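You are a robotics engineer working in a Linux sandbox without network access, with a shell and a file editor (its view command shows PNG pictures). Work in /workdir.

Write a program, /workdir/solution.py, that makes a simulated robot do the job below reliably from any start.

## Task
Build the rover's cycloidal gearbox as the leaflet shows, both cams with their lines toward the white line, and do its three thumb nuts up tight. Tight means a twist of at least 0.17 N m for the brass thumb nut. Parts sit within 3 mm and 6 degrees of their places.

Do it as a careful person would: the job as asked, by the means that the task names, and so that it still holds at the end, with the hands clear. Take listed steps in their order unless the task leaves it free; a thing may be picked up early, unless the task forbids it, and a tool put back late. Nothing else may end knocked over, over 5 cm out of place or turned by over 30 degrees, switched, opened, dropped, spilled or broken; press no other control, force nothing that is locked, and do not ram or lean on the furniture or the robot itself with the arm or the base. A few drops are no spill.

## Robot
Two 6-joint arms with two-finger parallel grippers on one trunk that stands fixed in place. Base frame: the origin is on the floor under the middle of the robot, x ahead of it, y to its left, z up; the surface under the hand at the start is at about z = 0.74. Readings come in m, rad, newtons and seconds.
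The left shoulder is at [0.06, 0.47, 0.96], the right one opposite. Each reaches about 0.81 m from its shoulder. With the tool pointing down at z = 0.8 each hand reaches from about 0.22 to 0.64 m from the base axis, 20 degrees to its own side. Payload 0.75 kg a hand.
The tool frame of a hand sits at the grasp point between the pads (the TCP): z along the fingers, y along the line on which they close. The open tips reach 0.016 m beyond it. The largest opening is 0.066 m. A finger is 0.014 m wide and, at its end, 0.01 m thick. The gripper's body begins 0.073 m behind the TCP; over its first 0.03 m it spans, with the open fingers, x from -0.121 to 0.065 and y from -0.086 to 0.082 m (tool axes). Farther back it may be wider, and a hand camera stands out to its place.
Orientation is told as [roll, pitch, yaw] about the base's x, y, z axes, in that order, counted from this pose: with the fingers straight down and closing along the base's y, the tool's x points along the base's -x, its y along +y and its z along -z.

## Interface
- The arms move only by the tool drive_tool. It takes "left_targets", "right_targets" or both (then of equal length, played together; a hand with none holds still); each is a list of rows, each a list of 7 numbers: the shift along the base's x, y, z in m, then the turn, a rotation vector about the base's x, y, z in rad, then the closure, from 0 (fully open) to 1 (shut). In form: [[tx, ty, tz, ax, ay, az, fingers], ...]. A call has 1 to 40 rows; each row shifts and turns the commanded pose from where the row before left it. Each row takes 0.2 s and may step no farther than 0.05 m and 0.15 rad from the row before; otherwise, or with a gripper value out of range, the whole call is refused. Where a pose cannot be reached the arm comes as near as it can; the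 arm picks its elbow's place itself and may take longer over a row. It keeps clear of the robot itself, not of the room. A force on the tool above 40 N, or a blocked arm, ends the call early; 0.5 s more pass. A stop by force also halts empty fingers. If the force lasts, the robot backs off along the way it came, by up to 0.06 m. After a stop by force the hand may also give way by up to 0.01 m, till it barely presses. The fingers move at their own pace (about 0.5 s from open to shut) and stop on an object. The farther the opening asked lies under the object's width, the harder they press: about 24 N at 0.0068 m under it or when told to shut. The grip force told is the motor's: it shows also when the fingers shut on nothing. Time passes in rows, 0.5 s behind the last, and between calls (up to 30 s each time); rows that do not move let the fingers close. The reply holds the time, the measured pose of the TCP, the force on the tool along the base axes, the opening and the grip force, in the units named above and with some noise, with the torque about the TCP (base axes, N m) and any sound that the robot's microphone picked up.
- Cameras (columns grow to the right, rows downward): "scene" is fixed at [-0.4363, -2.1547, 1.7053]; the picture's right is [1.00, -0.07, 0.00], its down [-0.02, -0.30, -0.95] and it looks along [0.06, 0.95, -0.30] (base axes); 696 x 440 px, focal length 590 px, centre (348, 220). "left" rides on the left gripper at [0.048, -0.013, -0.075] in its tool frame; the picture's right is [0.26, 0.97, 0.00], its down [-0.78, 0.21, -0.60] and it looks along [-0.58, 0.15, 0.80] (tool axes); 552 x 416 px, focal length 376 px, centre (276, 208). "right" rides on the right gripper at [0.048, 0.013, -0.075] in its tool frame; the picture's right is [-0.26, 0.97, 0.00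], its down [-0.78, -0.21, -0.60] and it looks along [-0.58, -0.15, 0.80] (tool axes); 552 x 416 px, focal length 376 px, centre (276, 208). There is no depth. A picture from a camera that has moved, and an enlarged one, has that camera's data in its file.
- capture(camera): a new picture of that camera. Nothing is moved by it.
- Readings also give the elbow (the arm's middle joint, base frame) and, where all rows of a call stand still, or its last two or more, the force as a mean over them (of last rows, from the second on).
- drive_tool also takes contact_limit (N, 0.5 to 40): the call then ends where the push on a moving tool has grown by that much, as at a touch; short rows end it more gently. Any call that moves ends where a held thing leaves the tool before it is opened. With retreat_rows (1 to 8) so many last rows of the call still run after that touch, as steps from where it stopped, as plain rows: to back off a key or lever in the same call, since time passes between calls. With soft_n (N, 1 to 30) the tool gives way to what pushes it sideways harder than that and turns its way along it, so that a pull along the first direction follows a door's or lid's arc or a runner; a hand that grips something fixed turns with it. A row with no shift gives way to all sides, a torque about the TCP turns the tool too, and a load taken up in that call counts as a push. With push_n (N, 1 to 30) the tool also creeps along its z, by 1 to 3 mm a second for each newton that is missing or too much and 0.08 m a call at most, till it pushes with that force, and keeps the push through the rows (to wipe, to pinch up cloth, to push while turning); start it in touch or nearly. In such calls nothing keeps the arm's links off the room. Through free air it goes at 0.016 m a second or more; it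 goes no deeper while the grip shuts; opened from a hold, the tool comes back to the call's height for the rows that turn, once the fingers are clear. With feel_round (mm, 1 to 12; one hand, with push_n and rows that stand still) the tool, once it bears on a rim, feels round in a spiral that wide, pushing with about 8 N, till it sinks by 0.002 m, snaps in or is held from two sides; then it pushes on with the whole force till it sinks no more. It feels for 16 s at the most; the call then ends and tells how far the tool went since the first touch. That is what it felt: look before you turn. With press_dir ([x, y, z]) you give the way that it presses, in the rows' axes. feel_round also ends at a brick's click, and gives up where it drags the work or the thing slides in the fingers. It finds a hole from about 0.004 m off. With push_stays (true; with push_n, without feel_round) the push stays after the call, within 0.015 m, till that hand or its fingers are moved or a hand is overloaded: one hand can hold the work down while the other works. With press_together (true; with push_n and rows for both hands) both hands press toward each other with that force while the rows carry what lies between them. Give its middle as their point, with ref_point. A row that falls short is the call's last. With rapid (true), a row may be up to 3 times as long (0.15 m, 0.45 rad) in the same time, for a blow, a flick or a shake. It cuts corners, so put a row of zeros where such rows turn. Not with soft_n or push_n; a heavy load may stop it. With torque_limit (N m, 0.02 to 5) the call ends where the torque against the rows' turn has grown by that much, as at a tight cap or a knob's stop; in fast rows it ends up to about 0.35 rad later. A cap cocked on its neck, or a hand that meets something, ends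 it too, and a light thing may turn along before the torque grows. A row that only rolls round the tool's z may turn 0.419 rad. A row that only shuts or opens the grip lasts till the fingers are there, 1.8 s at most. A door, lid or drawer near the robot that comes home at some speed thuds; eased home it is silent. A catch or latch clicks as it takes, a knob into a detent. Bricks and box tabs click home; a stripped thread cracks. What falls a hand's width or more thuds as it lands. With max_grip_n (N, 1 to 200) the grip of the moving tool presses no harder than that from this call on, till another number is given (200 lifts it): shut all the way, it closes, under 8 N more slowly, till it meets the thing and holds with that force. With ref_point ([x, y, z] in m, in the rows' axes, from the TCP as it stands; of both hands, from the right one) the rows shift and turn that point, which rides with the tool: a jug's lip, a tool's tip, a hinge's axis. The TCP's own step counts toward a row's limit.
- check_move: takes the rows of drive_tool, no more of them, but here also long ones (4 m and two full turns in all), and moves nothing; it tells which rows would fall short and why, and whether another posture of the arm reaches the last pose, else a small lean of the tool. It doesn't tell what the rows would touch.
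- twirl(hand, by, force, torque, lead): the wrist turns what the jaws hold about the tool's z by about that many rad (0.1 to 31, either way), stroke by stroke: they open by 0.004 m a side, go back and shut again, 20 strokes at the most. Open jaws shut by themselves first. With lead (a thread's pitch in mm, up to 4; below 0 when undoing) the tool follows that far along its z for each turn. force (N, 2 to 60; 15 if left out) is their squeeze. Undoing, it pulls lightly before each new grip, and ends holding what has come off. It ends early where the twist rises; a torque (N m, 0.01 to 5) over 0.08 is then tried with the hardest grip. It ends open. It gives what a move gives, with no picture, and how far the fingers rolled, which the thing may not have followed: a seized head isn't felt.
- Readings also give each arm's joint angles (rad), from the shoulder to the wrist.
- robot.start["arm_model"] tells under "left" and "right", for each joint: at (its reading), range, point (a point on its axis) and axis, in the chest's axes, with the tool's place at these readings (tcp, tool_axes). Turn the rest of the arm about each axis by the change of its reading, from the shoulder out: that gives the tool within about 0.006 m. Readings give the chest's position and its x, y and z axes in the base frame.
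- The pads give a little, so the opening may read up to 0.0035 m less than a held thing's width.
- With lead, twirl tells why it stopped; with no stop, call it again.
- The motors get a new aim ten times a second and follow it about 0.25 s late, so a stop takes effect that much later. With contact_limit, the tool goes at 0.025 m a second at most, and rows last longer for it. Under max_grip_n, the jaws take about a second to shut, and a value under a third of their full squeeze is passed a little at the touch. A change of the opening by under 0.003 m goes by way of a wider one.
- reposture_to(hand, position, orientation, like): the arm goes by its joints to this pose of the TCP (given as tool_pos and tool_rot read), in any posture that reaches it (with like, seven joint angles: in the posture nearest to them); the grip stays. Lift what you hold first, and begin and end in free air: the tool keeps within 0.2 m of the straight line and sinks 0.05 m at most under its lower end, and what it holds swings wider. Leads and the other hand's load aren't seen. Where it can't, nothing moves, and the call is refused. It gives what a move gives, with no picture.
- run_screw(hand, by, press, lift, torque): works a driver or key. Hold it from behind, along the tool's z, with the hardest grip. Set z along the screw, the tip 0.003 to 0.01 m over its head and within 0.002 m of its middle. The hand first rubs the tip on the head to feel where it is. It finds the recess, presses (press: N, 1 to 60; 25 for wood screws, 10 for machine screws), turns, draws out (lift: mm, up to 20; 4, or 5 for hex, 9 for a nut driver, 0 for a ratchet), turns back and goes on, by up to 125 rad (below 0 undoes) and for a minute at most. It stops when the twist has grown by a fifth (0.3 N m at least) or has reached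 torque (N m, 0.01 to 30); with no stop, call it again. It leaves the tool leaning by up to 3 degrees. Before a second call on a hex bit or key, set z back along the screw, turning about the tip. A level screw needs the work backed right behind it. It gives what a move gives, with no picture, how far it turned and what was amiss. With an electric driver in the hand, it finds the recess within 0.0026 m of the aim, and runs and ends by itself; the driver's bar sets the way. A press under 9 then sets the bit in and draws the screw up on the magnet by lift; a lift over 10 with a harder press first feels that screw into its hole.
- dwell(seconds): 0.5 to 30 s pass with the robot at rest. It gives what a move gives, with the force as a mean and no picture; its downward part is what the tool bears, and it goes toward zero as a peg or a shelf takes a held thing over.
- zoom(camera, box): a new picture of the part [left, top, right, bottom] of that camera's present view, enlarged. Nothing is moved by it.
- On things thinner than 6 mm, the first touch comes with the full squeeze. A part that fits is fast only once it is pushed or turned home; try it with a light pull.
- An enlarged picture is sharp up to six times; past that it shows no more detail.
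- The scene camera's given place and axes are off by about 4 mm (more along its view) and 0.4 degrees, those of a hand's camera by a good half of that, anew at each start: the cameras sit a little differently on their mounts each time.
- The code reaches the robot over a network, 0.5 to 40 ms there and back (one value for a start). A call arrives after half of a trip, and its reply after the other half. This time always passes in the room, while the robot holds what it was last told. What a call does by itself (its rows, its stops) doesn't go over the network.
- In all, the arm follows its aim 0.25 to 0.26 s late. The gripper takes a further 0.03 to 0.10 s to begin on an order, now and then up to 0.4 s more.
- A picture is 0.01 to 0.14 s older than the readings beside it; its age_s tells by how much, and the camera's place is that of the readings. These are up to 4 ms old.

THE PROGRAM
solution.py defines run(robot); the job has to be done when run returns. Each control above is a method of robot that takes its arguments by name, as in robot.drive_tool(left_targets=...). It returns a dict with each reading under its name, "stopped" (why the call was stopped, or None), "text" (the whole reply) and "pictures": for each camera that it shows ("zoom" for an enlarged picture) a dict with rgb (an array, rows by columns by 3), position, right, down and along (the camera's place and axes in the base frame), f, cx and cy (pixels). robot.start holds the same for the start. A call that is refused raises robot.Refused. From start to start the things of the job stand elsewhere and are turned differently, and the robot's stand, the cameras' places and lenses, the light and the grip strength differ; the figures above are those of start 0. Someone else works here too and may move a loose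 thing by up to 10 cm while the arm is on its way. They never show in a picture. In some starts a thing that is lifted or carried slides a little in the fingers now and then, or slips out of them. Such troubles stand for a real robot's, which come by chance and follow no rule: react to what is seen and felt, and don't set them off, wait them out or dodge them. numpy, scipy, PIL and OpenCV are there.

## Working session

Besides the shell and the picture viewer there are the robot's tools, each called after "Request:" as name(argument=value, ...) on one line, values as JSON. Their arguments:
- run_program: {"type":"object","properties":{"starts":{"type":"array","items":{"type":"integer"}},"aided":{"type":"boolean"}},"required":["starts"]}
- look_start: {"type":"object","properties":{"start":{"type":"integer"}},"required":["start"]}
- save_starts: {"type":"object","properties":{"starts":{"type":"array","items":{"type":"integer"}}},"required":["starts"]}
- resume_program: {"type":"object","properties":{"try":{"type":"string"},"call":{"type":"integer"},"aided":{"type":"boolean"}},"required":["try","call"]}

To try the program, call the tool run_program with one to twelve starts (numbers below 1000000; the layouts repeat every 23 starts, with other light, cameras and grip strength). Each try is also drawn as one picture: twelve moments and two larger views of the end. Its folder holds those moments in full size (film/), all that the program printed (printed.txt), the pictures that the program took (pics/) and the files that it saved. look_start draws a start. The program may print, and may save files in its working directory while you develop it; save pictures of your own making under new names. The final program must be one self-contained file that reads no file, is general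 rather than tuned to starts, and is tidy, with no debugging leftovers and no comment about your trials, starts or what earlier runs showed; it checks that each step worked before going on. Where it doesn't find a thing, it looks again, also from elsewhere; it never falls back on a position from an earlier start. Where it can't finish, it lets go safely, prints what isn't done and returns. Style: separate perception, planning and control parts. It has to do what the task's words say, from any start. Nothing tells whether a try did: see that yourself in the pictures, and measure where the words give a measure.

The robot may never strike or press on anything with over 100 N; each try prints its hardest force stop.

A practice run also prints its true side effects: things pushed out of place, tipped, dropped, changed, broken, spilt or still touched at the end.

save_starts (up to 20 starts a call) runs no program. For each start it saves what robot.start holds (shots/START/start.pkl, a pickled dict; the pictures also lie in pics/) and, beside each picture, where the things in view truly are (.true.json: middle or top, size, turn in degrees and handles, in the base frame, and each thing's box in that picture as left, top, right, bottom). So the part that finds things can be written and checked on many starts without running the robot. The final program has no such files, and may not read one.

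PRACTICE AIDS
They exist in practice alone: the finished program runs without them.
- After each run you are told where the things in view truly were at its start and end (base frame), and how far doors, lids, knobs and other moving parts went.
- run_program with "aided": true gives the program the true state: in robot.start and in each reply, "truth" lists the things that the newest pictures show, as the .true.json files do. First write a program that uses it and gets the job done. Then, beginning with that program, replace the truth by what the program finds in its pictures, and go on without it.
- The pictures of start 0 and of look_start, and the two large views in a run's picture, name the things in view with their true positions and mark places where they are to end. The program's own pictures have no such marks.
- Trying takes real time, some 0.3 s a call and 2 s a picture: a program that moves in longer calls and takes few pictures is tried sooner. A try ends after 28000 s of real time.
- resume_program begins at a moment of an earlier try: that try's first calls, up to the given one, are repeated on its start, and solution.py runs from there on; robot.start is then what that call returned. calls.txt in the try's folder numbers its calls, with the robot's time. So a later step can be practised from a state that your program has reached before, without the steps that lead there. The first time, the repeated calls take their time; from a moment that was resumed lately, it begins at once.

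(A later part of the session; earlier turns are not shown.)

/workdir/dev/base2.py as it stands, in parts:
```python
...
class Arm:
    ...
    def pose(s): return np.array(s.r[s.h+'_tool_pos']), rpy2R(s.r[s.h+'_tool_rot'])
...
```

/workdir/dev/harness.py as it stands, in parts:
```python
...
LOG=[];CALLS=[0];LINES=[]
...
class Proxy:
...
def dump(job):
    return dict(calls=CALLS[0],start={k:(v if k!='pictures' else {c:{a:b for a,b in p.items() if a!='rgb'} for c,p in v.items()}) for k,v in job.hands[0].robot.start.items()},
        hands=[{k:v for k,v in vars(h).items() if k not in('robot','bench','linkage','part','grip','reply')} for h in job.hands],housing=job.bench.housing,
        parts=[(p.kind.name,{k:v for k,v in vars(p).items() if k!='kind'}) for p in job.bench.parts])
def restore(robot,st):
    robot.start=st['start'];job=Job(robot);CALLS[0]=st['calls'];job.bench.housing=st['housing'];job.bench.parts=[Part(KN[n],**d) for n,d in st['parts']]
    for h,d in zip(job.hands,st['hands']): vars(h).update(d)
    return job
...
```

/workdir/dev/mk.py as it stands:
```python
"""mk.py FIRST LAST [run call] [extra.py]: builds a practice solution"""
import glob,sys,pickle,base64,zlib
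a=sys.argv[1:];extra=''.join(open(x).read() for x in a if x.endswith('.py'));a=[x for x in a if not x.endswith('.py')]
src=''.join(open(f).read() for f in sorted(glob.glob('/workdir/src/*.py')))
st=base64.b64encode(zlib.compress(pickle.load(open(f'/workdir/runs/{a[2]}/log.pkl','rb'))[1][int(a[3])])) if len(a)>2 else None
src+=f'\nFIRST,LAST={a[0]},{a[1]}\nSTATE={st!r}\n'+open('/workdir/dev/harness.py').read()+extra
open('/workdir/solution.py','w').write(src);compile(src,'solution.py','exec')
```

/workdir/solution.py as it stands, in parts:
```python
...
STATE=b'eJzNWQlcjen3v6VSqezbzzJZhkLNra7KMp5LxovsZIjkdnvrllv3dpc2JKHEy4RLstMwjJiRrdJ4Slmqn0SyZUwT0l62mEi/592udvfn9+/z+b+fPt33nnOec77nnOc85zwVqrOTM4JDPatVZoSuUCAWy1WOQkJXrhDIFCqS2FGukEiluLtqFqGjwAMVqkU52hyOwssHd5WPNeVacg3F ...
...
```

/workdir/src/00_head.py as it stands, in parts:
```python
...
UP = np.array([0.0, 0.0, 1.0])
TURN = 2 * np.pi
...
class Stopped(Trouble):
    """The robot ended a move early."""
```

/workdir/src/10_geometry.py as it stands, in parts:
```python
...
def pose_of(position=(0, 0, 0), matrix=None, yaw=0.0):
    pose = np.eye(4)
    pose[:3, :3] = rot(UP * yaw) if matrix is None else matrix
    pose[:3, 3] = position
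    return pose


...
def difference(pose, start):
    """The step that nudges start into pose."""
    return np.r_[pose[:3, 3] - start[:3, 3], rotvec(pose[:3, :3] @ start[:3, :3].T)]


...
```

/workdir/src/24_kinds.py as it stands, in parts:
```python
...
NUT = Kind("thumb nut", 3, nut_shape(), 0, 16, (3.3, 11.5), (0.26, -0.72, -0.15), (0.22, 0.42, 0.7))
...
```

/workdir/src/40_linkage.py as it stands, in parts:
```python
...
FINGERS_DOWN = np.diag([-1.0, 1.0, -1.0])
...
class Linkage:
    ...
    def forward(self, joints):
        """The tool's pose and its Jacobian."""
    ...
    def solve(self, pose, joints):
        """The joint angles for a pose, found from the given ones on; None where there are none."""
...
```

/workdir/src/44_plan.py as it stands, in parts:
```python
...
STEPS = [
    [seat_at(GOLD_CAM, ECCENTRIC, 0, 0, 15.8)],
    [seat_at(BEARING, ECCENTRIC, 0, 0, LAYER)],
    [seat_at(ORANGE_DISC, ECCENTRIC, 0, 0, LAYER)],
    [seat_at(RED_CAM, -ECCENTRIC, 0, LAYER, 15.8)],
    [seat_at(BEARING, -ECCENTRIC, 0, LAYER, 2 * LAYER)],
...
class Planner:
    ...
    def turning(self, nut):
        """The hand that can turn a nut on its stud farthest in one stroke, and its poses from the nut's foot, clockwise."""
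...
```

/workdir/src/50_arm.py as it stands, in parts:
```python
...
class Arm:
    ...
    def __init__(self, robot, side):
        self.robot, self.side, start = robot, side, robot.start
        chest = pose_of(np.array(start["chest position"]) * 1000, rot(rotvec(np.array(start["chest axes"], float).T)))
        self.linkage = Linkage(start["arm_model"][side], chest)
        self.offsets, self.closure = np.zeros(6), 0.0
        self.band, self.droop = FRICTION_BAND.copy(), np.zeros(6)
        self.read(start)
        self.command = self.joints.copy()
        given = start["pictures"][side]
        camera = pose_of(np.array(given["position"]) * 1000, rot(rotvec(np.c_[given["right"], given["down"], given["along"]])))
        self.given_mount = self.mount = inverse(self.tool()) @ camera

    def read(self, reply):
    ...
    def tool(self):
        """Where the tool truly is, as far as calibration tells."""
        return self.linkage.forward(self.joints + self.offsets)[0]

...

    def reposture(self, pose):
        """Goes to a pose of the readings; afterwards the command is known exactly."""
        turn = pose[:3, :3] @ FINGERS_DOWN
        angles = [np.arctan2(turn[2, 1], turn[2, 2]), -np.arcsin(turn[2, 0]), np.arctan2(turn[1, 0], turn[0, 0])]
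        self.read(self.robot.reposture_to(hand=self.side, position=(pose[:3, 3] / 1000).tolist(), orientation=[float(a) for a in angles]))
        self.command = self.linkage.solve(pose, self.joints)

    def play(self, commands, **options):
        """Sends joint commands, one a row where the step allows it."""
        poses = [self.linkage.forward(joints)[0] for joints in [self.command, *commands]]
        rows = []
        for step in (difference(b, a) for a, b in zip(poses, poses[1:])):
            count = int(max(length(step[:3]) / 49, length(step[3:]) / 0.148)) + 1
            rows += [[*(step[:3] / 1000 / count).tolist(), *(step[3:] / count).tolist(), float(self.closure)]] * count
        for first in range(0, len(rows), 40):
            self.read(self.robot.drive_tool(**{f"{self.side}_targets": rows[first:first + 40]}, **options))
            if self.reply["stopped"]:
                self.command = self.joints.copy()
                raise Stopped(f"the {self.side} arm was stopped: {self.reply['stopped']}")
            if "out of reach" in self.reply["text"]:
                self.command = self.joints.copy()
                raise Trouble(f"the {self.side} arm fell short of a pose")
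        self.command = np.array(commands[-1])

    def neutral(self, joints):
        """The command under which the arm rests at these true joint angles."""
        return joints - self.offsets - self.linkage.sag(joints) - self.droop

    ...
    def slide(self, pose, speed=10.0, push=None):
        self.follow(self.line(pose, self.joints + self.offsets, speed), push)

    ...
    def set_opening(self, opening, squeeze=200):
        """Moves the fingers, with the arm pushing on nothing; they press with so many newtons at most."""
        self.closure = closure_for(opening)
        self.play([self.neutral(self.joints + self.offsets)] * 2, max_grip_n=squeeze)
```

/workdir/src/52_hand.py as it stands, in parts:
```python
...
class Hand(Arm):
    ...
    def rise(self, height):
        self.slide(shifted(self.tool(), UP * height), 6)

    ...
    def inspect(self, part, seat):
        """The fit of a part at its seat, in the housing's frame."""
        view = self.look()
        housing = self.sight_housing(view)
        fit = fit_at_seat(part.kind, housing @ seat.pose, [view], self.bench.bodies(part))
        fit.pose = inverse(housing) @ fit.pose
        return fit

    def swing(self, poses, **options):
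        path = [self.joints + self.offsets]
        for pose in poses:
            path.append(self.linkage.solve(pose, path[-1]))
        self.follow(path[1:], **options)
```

Request:
resume_program(try="025_start6", call=99)

```text
start 6: the program ran to its end; ended at 497 s after 143 calls; force stops 0; side effects: gb nut1 is still touched; picture: runs/029_start6/film.png
truly, at the start (base frame, m): ball bearing middle [0.382, 0.226, 0.744], turned 31.0 degrees; orange lobed disc middle [0.236, -0.019, 0.744], turned 8.0 degrees; red cam middle [0.235, -0.152, 0.744], turned -43.0 degrees; ball bearing middle [0.351, 0.173, 0.744], turned -103.0 degrees; blue lobed disc middle [0.479, -0.147, 0.744], turned -53.0 degrees; white roller middle [0.268, 0.318, 0.751], turned -163.0 degrees; white roller middle [0.397, 0.274, 0.751], turned 4.0 degrees; white roller middle [0.513, 0.293, 0.751], turned 148.0 degrees; white roller middle [0.387, 0.363, 0.751], turned -27.0 degrees; output hub middle [0.533, 0.044, 0.763], turned -148.0 degrees; green gearbox cover middle [0.395, -0.323, 0.744], turned -25.0 degrees; brass thumb nut middle [0.278, 0.052, 0.748], turned -142.0 degrees; brass thumb nut middle [0.332, 0.291, 0.748], turned -104.0 degrees; brass thumb nut middle [0.285, -0.091, 0.748], turned -63.0 degrees; gearbox leaflet middle [0.696, -0.005, 0.873], turned -94.0 degrees
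truly, at the end (base frame, m): orange lobed disc middle [0.236, -0.019, 0.744], turned 8.0 degrees; ball bearing middle [0.351, 0.173, 0.744], turned -103.0 degrees; white roller middle [0.268, 0.318, 0.751], turned -163.0 degrees; white roller middle [0.281, 0.2, 0.751], turned -72.0 degrees; output hub middle [0.533, 0.044, 0.763], turned -148.0 degrees; green gearbox cover middle [0.388, -0.001, 0.822], turned -90.0 degrees; brass thumb nut middle [0.278, 0.052, 0.748], turned -142.0 degrees; brass thumb nut middle [0.34, 0.0, 0.834], turned -174.0 degrees; gearbox leaflet middle [0.696, -0.005, 0.873], turned -94.0 degrees
STATE 161 0.9785902831380113
2/1 -0/-3 4/6 9/9 8/8 6/10 9/9 1/13 4/5 7/5 5/9 1/12 -0/10 -4/-4 -0/-2 2/11 2/13 -1/-1 -6/0 -1/11 -6/-3 -3/5 -3/-1 -5/0 -1/9 -1/14 -1/-1 -7/3 -2/12 -7/5 -5/3 -3/7 -8/-5 -8/2 -5/11 -4/1 -5/1 -2/17 2/16 1/16 1/12 7/14 -1/-5 11/27 7/12 2/15 -3/-2 2/23 4/25 3/24 -6/2 4/11 10/24 1/11 -1/13 -0/14 -0/20 3/19 -3/-1 -0/13 6/37 3/15 -0/15 -3/18 6/28 4/19 1/12 -3/-7 4/31 9/22 0/8 2/-3 
lag 12 0.16 [5.7 0.7 0.3] w23.2 F30 
lag 14 0.09 [7.5 0.6 0.2] w23.6 F30 
lag 11 0.1 [ 9.2  1.1 -0.1] w22.4 F30 ~~^^^^^^^^^^^^^^^^^^^^^^^^^^^^^^^^^^^^^^^^^^^^^^^^^^^^^^^^^^
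  File "solution.py", line 1299, in play
    raise Stopped(f"the {self.side} arm was stopped: {self.reply['stopped']}")
<run_path>.Stopped: the left arm was stopped: stopped in row 5 (left hand): the held thing left the tool; the commanded pose is now the measured one
```

```bash
cd /workdir; cat > dev/x8.py <<'E'
def run(robot):
    robot=Proxy(robot);states={}
    job=restore(robot,pickle.loads(zlib.decompress(base64.b64decode(STATE))))
    def snd(h): return [l[:75] for l in h.reply['text'].split('\n') if not l.startswith(('left','right','chest','time'))] or ''
    try:
        seat=STEPS[9][2];nut=[p for p in job.bench.parts if p.kind is NUT and p.placed][0];h,poses=job.planner.turning(nut);foot=nut.pose[:3,3].copy();foot[2]=826.6
        def stroke(angle,step,limit,**k):
            h.swing([pose_of(foot)@poses[0]],push=0);h.set_opening(0);T=h.tool()
            try: h.swing([pose_of(foot,yaw=-a)@poses[0] for a in np.arange(step,angle+1e-6,step)],push=0,torque_limit=limit,**k)
            except Stopped: pass
            a=-difference(h.tool(),T)[5] if angle<3 else (-difference(h.tool(),T)[5])%TURN
            print(angle,step,limit,'turned %.2f'%a,h.reply[h.side+'_wrist_torque'][2],(h.tool()[:3,:3].T@(h.tool()[:3,3]-T[:3,3])).round(1),snd(h));st=h.reply['stopped']
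            h.set_opening(34);h.swing([pose_of(foot,yaw=-b)@poses[0] for b in np.linspace(a,0,int(abs(a)/0.13)+2)],push=0);return st
        for k in range(4):
            if stroke(4.5,0.13,0.08): break
        for lim in (0.1,0.14,0.18,0.22,0.26,0.3,0.36,0.45):
            stroke(0.52,0.13,lim);stroke(0.4,0.04,lim)
        h.rise(22);f=h.inspect(nut,seat);print('nut',f.score,difference(f.pose,seat.pose)[:3])
    except Exception: print(traceback.format_exc()[-330:])
    pickle.dump((LOG,states),open('log.pkl','wb'));open('notes.txt','w').write('\n'.join(LINES)+'\n')
E
python dev/mk.py 0 0 029_start6 161 dev/x8.py
```

```text
(no output)
```

Request:
resume_program(try="029_start6", call=161)

```text
start 6: the program ran to its end; ended at 562 s after 97 calls; force stops 0; side effects: none; picture: runs/030_start6/film.png
truly, at the start (base frame, m): ball bearing middle [0.382, 0.226, 0.744], turned 31.0 degrees; orange lobed disc middle [0.236, -0.019, 0.744], turned 8.0 degrees; red cam middle [0.235, -0.152, 0.744], turned -43.0 degrees; ball bearing middle [0.351, 0.173, 0.744], turned -103.0 degrees; blue lobed disc middle [0.479, -0.147, 0.744], turned -53.0 degrees; white roller middle [0.268, 0.318, 0.751], turned -163.0 degrees; white roller middle [0.397, 0.274, 0.751], turned 4.0 degrees; white roller middle [0.513, 0.293, 0.751], turned 148.0 degrees; white roller middle [0.387, 0.363, 0.751], turned -27.0 degrees; output hub middle [0.533, 0.044, 0.763], turned -148.0 degrees; green gearbox cover middle [0.395, -0.323, 0.744], turned -25.0 degrees; brass thumb nut middle [0.278, 0.052, 0.748], turned -142.0 degrees; brass thumb nut middle [0.332, 0.291, 0.748], turned -104.0 degrees; brass thumb nut middle [0.285, -0.091, 0.748], turned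 -63.0 degrees; gearbox leaflet middle [0.696, -0.005, 0.873], turned -94.0 degrees
truly, at the end (base frame, m): gold cam middle [0.487, 0.133, 0.744], turned 136.0 degrees; orange lobed disc middle [0.236, -0.019, 0.744], turned 8.0 degrees; ball bearing middle [0.351, 0.173, 0.744], turned -103.0 degrees; white roller middle [0.268, 0.318, 0.751], turned -163.0 degrees; white roller middle [0.281, 0.2, 0.751], turned -72.0 degrees; output hub middle [0.533, 0.044, 0.763], turned -148.0 degrees; green gearbox cover middle [0.39, 0.001, 0.822], turned -90.0 degrees; brass thumb nut middle [0.278, 0.052, 0.748], turned -142.0 degrees; brass thumb nut middle [0.34, 0.0, 0.834], turned -169.0 degrees; gearbox leaflet middle [0.696, -0.005, 0.873], turned -94.0 degrees
4.5 0.13 0.08 turned 4.42 0.14 [-1.7  1.5  0.8] 
4.5 0.13 0.08 turned 4.41 0.25 [ 2.9 -0.1  0.1] 
4.5 0.13 0.08 turned 1.47 -0.13 [18.6 -2.8  2.9] ['stopped in row 14 (left hand): the held thing left the tool; the commanded ']
0.52 0.13 0.1 turned 0.53 0.08 [ 3.6  6.6 20.5] 
0.4 0.04 0.1 turned 0.41 0.1 [ 2.3  4.1 15.8] 
0.52 0.13 0.14 turned 0.53 0.01 [-1.2  7.  22. ] 
0.4 0.04 0.14 turned 0.41 0.03 [ 2.7  6.7 17.3] 
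0.52 0.13 0.18 turned 0.52 0.07 [ 0.4  2.8 15.9] 
0.4 0.04 0.18 turned 0.40 0.11 [ 0.3  6.8 20.9] 
0.52 0.13 0.22 turned 0.53 0.09 [ 2.4  3.8 15.6] 
0.4 0.04 0.22 turned 0.41 0.11 [ 4.1 -0.6  7.6] 
0.52 0.13 0.26 turned 0.53 0.03 [ 5.   1.3 11. ] 
0.4 0.04 0.26 turned 0.41 0.04 [ 1.   2.1 17.8] 
0.52 0.13 0.3 turned 0.52 0.08 [ 0.2  2.4 19.1] 
0.4 0.04 0.3 turned 0.41 0.17 [ 4.2  4.3 18.1] 
0.52 0.13 0.36 turned 0.53 0.1 [ 4.5  1.8 13.1] 
0.4 0.04 0.36 turned 0.41 0.12 [ 4.   2.1 14.9] 
0.52 0.13 0.45 turned 0.53 0.0 [ 0.6  4.9 21.7] 
0.4 0.04 0.45 turned 0.41 0.14 [ 4.8  3.1 12.7] 
nut 0.9764514819326024 [0.42 0.23 2.07]
```

```bash
cd /workdir; python - <<'E'
p='src/50_arm.py';s=open(p).read()
a=s.index('    def reposture(');b=s.index('    def play(')
s=s[:a]+'''    def reposture(self, pose):
        """Goes to a pose of the readings; afterwards the command is known exactly."""
        turn = pose[:3, :3] @ FINGERS_DOWN
        angles = [np.arctan2(turn[2, 1], turn[2, 2]), -np.arcsin(turn[2, 0]), np.arctan2(turn[1, 0], turn[0, 0])]
        like = np.insert(self.linkage.solve(pose, self.joints), 2, 0)
        self.read(self.robot.reposture_to(hand=self.side, position=(pose[:3, 3] / 1000).tolist(),
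                                          orientation=[float(a) for a in angles], like=like.tolist()))
        self.command, self.adrift = self.linkage.solve(pose, self.joints), False

    def regain(self):
        """After an early stop the command is known only roughly; in free air this makes it exact again."""
        if self.adrift:
            self.reposture(self.linkage.forward(self.neutral(self.joints + self.offsets))[0])

'''+s[b:]
a=s.index('            if self.reply["stopped"]:');b=s.index('        self.command = np.array(commands[-1])')
s=s[:a]+'''            if self.reply["stopped"] or "out of reach" in self.reply["text"]:
                self.command, self.adrift = self.neutral(self.joints + self.offsets), True
                raise Stopped(f"the {self.side} arm ended a move early: {self.reply['stopped'] or 'it fell short of a pose'}")
'''+s[b:]
s=s.replace("        self.command = self.joints.copy()\n        given","        self.command, self.adrift = self.joints.copy(), True\n        given")
open(p,'w').write(s)
s=open('dev/x8.py').read()
s=s.replace("h.set_opening(34);h.swing([pose_of(foot,yaw=-b)","h.set_opening(34)\n            if h.adrift: h.rise(40);h.regain();h.slide(pose_of(foot+25*UP,yaw=-a)@poses[0]);h.slide(pose_of(foot,yaw=-a)@poses[0],6)\n            h.swing([pose_of(foot,yaw=-b)")
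s=s.replace("for k in range(4):\n            if stroke(4.5,0.13,0.08): break","for k in range(8):\n            if stroke(1.3,0.13,0.08): break").replace("poses=job.planner.turning(nut);","poses=job.planner.turning(nut);h.adrift=False;").replace("(0.1,0.14,0.18,0.22,0.26,0.3,0.36,0.45)","(0.05,0.1,0.15,0.2,0.25,0.3,0.4)")
open('dev/x8.py','w').write(s)
E
python dev/mk.py 0 0 029_start6 161 dev/x8.py
```

```text
(no output)
```

Request:
resume_program(try="029_start6", call=161)

```text
start 6: the program ran to its end; ended at 575 s after 112 calls; force stops 0; side effects: none; picture: runs/031_start6/film.png
truly, at the start (base frame, m): ball bearing middle [0.382, 0.226, 0.744], turned 31.0 degrees; orange lobed disc middle [0.236, -0.019, 0.744], turned 8.0 degrees; red cam middle [0.235, -0.152, 0.744], turned -43.0 degrees; ball bearing middle [0.351, 0.173, 0.744], turned -103.0 degrees; blue lobed disc middle [0.479, -0.147, 0.744], turned -53.0 degrees; white roller middle [0.268, 0.318, 0.751], turned -163.0 degrees; white roller middle [0.397, 0.274, 0.751], turned 4.0 degrees; white roller middle [0.513, 0.293, 0.751], turned 148.0 degrees; white roller middle [0.387, 0.363, 0.751], turned -27.0 degrees; output hub middle [0.533, 0.044, 0.763], turned -148.0 degrees; green gearbox cover middle [0.395, -0.323, 0.744], turned -25.0 degrees; brass thumb nut middle [0.278, 0.052, 0.748], turned -142.0 degrees; brass thumb nut middle [0.332, 0.291, 0.748], turned -104.0 degrees; brass thumb nut middle [0.285, -0.091, 0.748], turned -63.0 degrees; gearbox leaflet middle [0.696, -0.005, 0.873], turned -94.0 degrees
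truly, at the end (base frame, m): orange lobed disc middle [0.236, -0.019, 0.744], turned 8.0 degrees; ball bearing middle [0.351, 0.173, 0.744], turned -103.0 degrees; white roller middle [0.268, 0.318, 0.751], turned -163.0 degrees; white roller middle [0.281, 0.2, 0.751], turned -72.0 degrees; output hub middle [0.533, 0.044, 0.763], turned -148.0 degrees; green gearbox cover middle [0.388, -0.001, 0.822], turned -90.0 degrees; brass thumb nut middle [0.278, 0.052, 0.748], turned -142.0 degrees; brass thumb nut middle [0.34, 0.0, 0.834], turned -176.0 degrees; gearbox leaflet middle [0.696, -0.005, 0.873], turned -94.0 degrees
1.3 0.13 0.08 turned 1.30 0.06 [-1.5 -1.4  0.5] 
1.3 0.13 0.08 turned 1.30 0.11 [-0.1  0.3  0.4] 
1.3 0.13 0.08 turned 1.30 0.08 [-1.3 -1.4  0.6] 
1.3 0.13 0.08 turned 1.30 0.16 [0.7 0.1 0.5] 
1.3 0.13 0.08 turned 1.29 0.31 [3.4 0.3 1.2] 
1.3 0.13 0.08 turned 1.29 0.31 [ 1.9 -1.9  2. ] 
1.3 0.13 0.08 turned 1.30 0.27 [ 2.6 -1.5  1.2] 
1.3 0.13 0.08 turned 1.30 0.23 [ 3.6 -0.1  2.6] 
0.52 0.13 0.05 turned 0.52 0.16 [0.6 0.4 1. ] 
0.4 0.04 0.05 turned 0.39 0.14 [ 1.1 -0.2  0.4] 
0.52 0.13 0.1 turned 0.51 0.23 [ 1.5 -0.9  0.4] 
0.4 0.04 0.1 turned 0.38 0.36 [ 1.2 -0.3  0.6] 
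0.52 0.13 0.15 turned 0.51 0.24 [ 0.1 -0.1  1.1] 
0.4 0.04 0.15 turned 0.38 0.37 [ 0.6 -0.1  0.7] 
0.52 0.13 0.2 turned 0.51 0.25 [ 2.6 -1.1  0.8] 
0.4 0.04 0.2 turned 0.38 0.37 [-0.6 -0.3  0.1] 
0.52 0.13 0.25 turned 0.52 0.31 [ 0.6 -0.3  0.5] 
0.4 0.04 0.25 turned 0.38 0.36 [-0.2  0.4  0.5] 
0.52 0.13 0.3 turned 0.51 0.21 [ 1.2 -0.2  1. ] 
0.4 0.04 0.3 turned 0.39 0.28 [ 1.9 -1.1  0.3] 
0.52 0.13 0.4 turned 0.51 0.17 [ 2.1 -1.5  0.5] 
0.4 0.04 0.4 turned 0.39 0.28 [ 1.6 -1.1  0.7] 
nut 0.9833265555103701 [0.36 0.26 1.67]
```

```bash
cd /workdir; ls; ls src dev; wc -l src/*; cat src/00_head.py src/10_geometry.py src/20_shape.py
```

```text
dev
pics
runs
shots
solution.py
src
start0
dev:
an1.py
an10.py
an11.py
an12.py
an13.py
an14.py
an2.py
an3.py
an4.py
an5.py
an6.py
an7.py
an8.py
an9.py
base.py
base2.py
build.py
c1.py
det0.py
dims.py
dims2.py
fake.py
fing.py
fr.py
fr2.py
fr3.py
h008.pkl
h008b.pkl
harness.py
kin0.py
lay0.pkl
lay10.pkl
lay11.pkl
lay2.pkl
lay3.pkl
lay5.pkl
lay6.pkl
lay7.pkl
lay8.pkl
lay9.pkl
layouts.py
lib.py
lk.py
mk.py
mont.py
nt.sh
plot.py
sv.py
t1.py
t10.py
t11.py
t12.py
t13.py
t14.py
t2.py
t3.py
t4.py
t5.py
t6.py
t7.py
t8.py
t9.py
x1.py
x2.py
x3.py
x4.py
x5.py
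x6.py
x7.py
x8.py

src:
00_head.py
10_geometry.py
20_shape.py
22_parts.py
24_kinds.py
30_fit.py
32_find.py
34_parts_find.py
36_calibration.py
40_linkage.py
42_room.py
44_plan.py
50_arm.py
52_hand.py
60_job.py
   27 src/00_head.py
   65 src/10_geometry.py
  104 src/20_shape.py
  183 src/22_parts.py
   39 src/24_kinds.py
  188 src/30_fit.py
   81 src/32_find.py
  110 src/34_parts_find.py
   54 src/36_calibration.py
   94 src/40_linkage.py
   70 src/42_room.py
  219 src/44_plan.py
  166 src/50_arm.py
  163 src/52_hand.py
  101 src/60_job.py
 1664 total
"""Builds the cycloidal gearbox with two soft-jointed arms and their hand cameras.

Lengths are in mm and angles in rad, except at the robot's interface. A pose is a 4 x 4 matrix.
The file has five parts: geometry, shapes, perception, planning and control.
"""
import itertools
from dataclasses import dataclass, field

import cv2
import numpy as np
from scipy import ndimage
from scipy.optimize import least_squares

TABLE_Z = 740.0
UP = np.array([0.0, 0.0, 1.0])
TURN = 2 * np.pi
DEG = np.pi / 180


class Trouble(Exception):
    """A step did not work out; its text says what was seen or felt."""


class Stopped(Trouble):
    """The robot ended a move early."""


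# ======================================================================================
# Geometry
# ======================================================================================

def rot(vector):
    return cv2.Rodrigues(np.asarray(vector, float))[0]


def rotvec(matrix):
    return cv2.Rodrigues(np.ascontiguousarray(matrix[:3, :3]))[0].ravel()


def pose_of(position=(0, 0, 0), matrix=None, yaw=0.0):
    pose = np.eye(4)
    pose[:3, :3] = rot(UP * yaw) if matrix is None else matrix
    pose[:3, 3] = position
    return pose


def inverse(pose):
    return pose_of(-pose[:3, :3].T @ pose[:3, 3], pose[:3, :3].T)


def apply(pose, points):
    return np.asarray(points, float) @ pose[:3, :3].T + pose[:3, 3]


def nudged(pose, step):
    """The pose shifted by step[:3] and turned about its own origin by step[3:], in the outer axes."""
    return pose_of(pose[:3, 3] + step[:3], rot(step[3:]) @ pose[:3, :3])


def shifted(pose, shift):
    return pose_of(pose[:3, 3] + shift, pose[:3, :3])


def difference(pose, start):
    """The step that nudges start into pose."""
    return np.r_[pose[:3, 3] - start[:3, 3], rotvec(pose[:3, :3] @ start[:3, :3].T)]


def yaw_of(pose):
    return np.arctan2(pose[1, 0] - pose[0, 1], pose[0, 0] + pose[1, 1])


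def lean_of(pose):
    return np.arccos(np.clip(pose[2, 2], -1, 1))


def wrap(angle, period=TURN):
    return (angle + period / 2) % period - period / 2


def polar(radius, angle):
    return np.stack([radius * np.cos(angle), radius * np.sin(angle)], -1)


def length(vector):
    return np.sqrt(dot(vector, vector))


def dot(a, b):
    return np.einsum("...i,...i", a, b)


# ======================================================================================
# Shapes: what the parts look like and the room that they take
# ======================================================================================

class Shape:
    """A part's edges, and its body as a lower and an upper height over a grid. z is its axis."""

    def __init__(self, radius, cell=0.2):
        self.radius, self.cell = radius, cell
        ticks = np.arange(-radius - 1, radius + 1 + cell / 2, cell, dtype=np.float32)
        self.corner = ticks[0]
        self.x, self.y = np.meshgrid(ticks, ticks, indexing="ij")
        self.r = np.hypot(self.x, self.y)
        self.low, self.high = np.full_like(self.r, np.inf), np.full_like(self.r, -np.inf)
        self.points, self.tangents, self.weights = np.zeros((0, 3)), np.zeros((0, 3)), np.zeros(0)
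        self.barrels = []
        self.bottom, self.top = np.inf, -np.inf
        self.levels = None

    def solid(self, mask, low, high):
        self.low = np.where(mask, np.minimum(self.low, low), self.low)
        self.high = np.where(mask, np.maximum(self.high, high), self.high)
        self.bottom, self.top = float(self.low.min()), float(self.high.max())

    def within(self, outline):
        mask = np.zeros(self.r.shape, np.uint8)
        cv2.fillPoly(mask, [np.round((outline[:, ::-1] - self.corner) / self.cell * 16).astype(np.int32)], 1, shift=4)
        return ndimage.binary_erosion(mask)

    def line(self, start, end, weight=1.0, step=0.7):
        start, end = np.array(start, float), np.array(end, float)
        count = max(2, int(length(end - start) / step))
        share = (np.arange(count) + 0.5) / count
        self._edge(start + share[:, None] * (end - start), np.tile(end - start, (count, 1)), weight)

    def polygon(self, corners, z, weight=1.0, step=0.7):
        for a, b in zip(corners, np.roll(corners, -1, 0)):
            self.line((*a, z), (*b, z), weight, step)

    def curve(self, outline, z, weight=1.0, keep=slice(None)):
        points = np.c_[outline, np.full(len(outline), z)]
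        self._edge(points[keep], (np.roll(points, -1, 0) - np.roll(points, 1, 0))[keep], weight)

    def circle(self, radius, z, at=(0, 0), weight=1.0, step=0.8):
        self.curve(ring(radius, at, step), z, weight)

    def barrel(self, radius, low, high, at=(0, 0), weight=1.0):
        """An upright cylinder, whose two side outlines depend on where it is seen from."""
        self.barrels.append((np.array(at, float), radius, np.arange(low + 0.5, high, 0.8), weight))

    def _edge(self, points, tangents, weight):
        self.points = np.vstack([self.points, points])
        self.tangents = np.vstack([self.tangents, tangents / length(tangents)[:, None]])
        self.weights = np.r_[self.weights, np.full(len(points), weight)]

    def edges_from(self, eye):
        """Points, tangents and weights of all edges, for an eye in the part's frame."""
        points, tangents, weights = [self.points], [self.tangents], [self.weights]
        for at, radius, heights, weight in self.barrels:
            way = eye[:2] - at
            if length(way) > 1.5 * radius:
                for side in (-1, 1):
                    xy = at + polar(radius, np.arctan2(way[1], way[0]) + side * np.arccos(radius / length(way)))
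                    points.append(np.c_[np.tile(xy, (len(heights), 1)), heights])
                    tangents.append(np.tile(UP, (len(heights), 1)))
                    weights.append(np.full(len(heights), weight))
        return np.vstack(points), np.vstack(tangents), np.concatenate(weights)

    def contains(self, points):
        i, j = (np.clip(((points[..., k] - self.corner) / self.cell + 0.5).astype(int), 0, len(self.r) - 1) for k in (0, 1))
        return (points[..., 2] > self.low[i, j] + 0.05) & (points[..., 2] < self.high[i, j] - 0.05)

    def room(self, points):
        """How far the points are from the body and all that is under it; a gap from above counts threefold."""
        if self.levels is None:
            self.levels = [(top, ndimage.distance_transform_edt(self.high < top) * self.cell)
                           for top in np.unique(self.high[self.high > -np.inf])]
        inside = np.clip(points[..., :2], self.corner, -self.corner - self.cell)
        i, j = np.moveaxis(((inside - self.corner) / self.cell + 0.5).astype(int), -1, 0)
        beyond = np.maximum(length(points[..., :2]) - length(inside), 0)
        return np.min([np.hypot(aside[i, j] + beyond, 3 * np.maximum(points[..., 2] - top, 0)) for top, aside in self.levels], 0)

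    def hides(self, points, eye):
        """Which of the points the body hides from the eye; all are in the part's frame."""
        rays = eye - points
        rays /= length(rays)[:, None]
        to_middle = UP * (self.bottom + self.top) / 2 - points
        along = (to_middle * rays).sum(1)
        half = np.sqrt(np.maximum(self.radius ** 2 + (self.top - self.bottom) ** 2 / 4 - length(to_middle) ** 2 + along ** 2, 0))
        rise = np.where(abs(rays[:, 2]) < 1e-6, 1e-6, rays[:, 2])
        planes = np.sort((np.array([[self.bottom], [self.top]]) - points[:, 2]) / rise, 0)
        near = np.maximum(np.maximum(along - half, planes[0]), 0.6)
        far = np.minimum(along + half, planes[1])
        hidden, test = np.zeros(len(points), bool), far > near
        if test.any():
            steps = near[test, None] + (far - near)[test, None] * np.linspace(0, 1, 48) ** 1.5
            hidden[test] = self.contains(points[test, None] + steps[..., None] * rays[test, None]).any(1)
        return hidden


def ring(radius, at=(0, 0), step=0.8):
    return at + polar(radius, np.linspace(0, TURN, max(12, int(TURN * radius / step)), endpoint=False))
```

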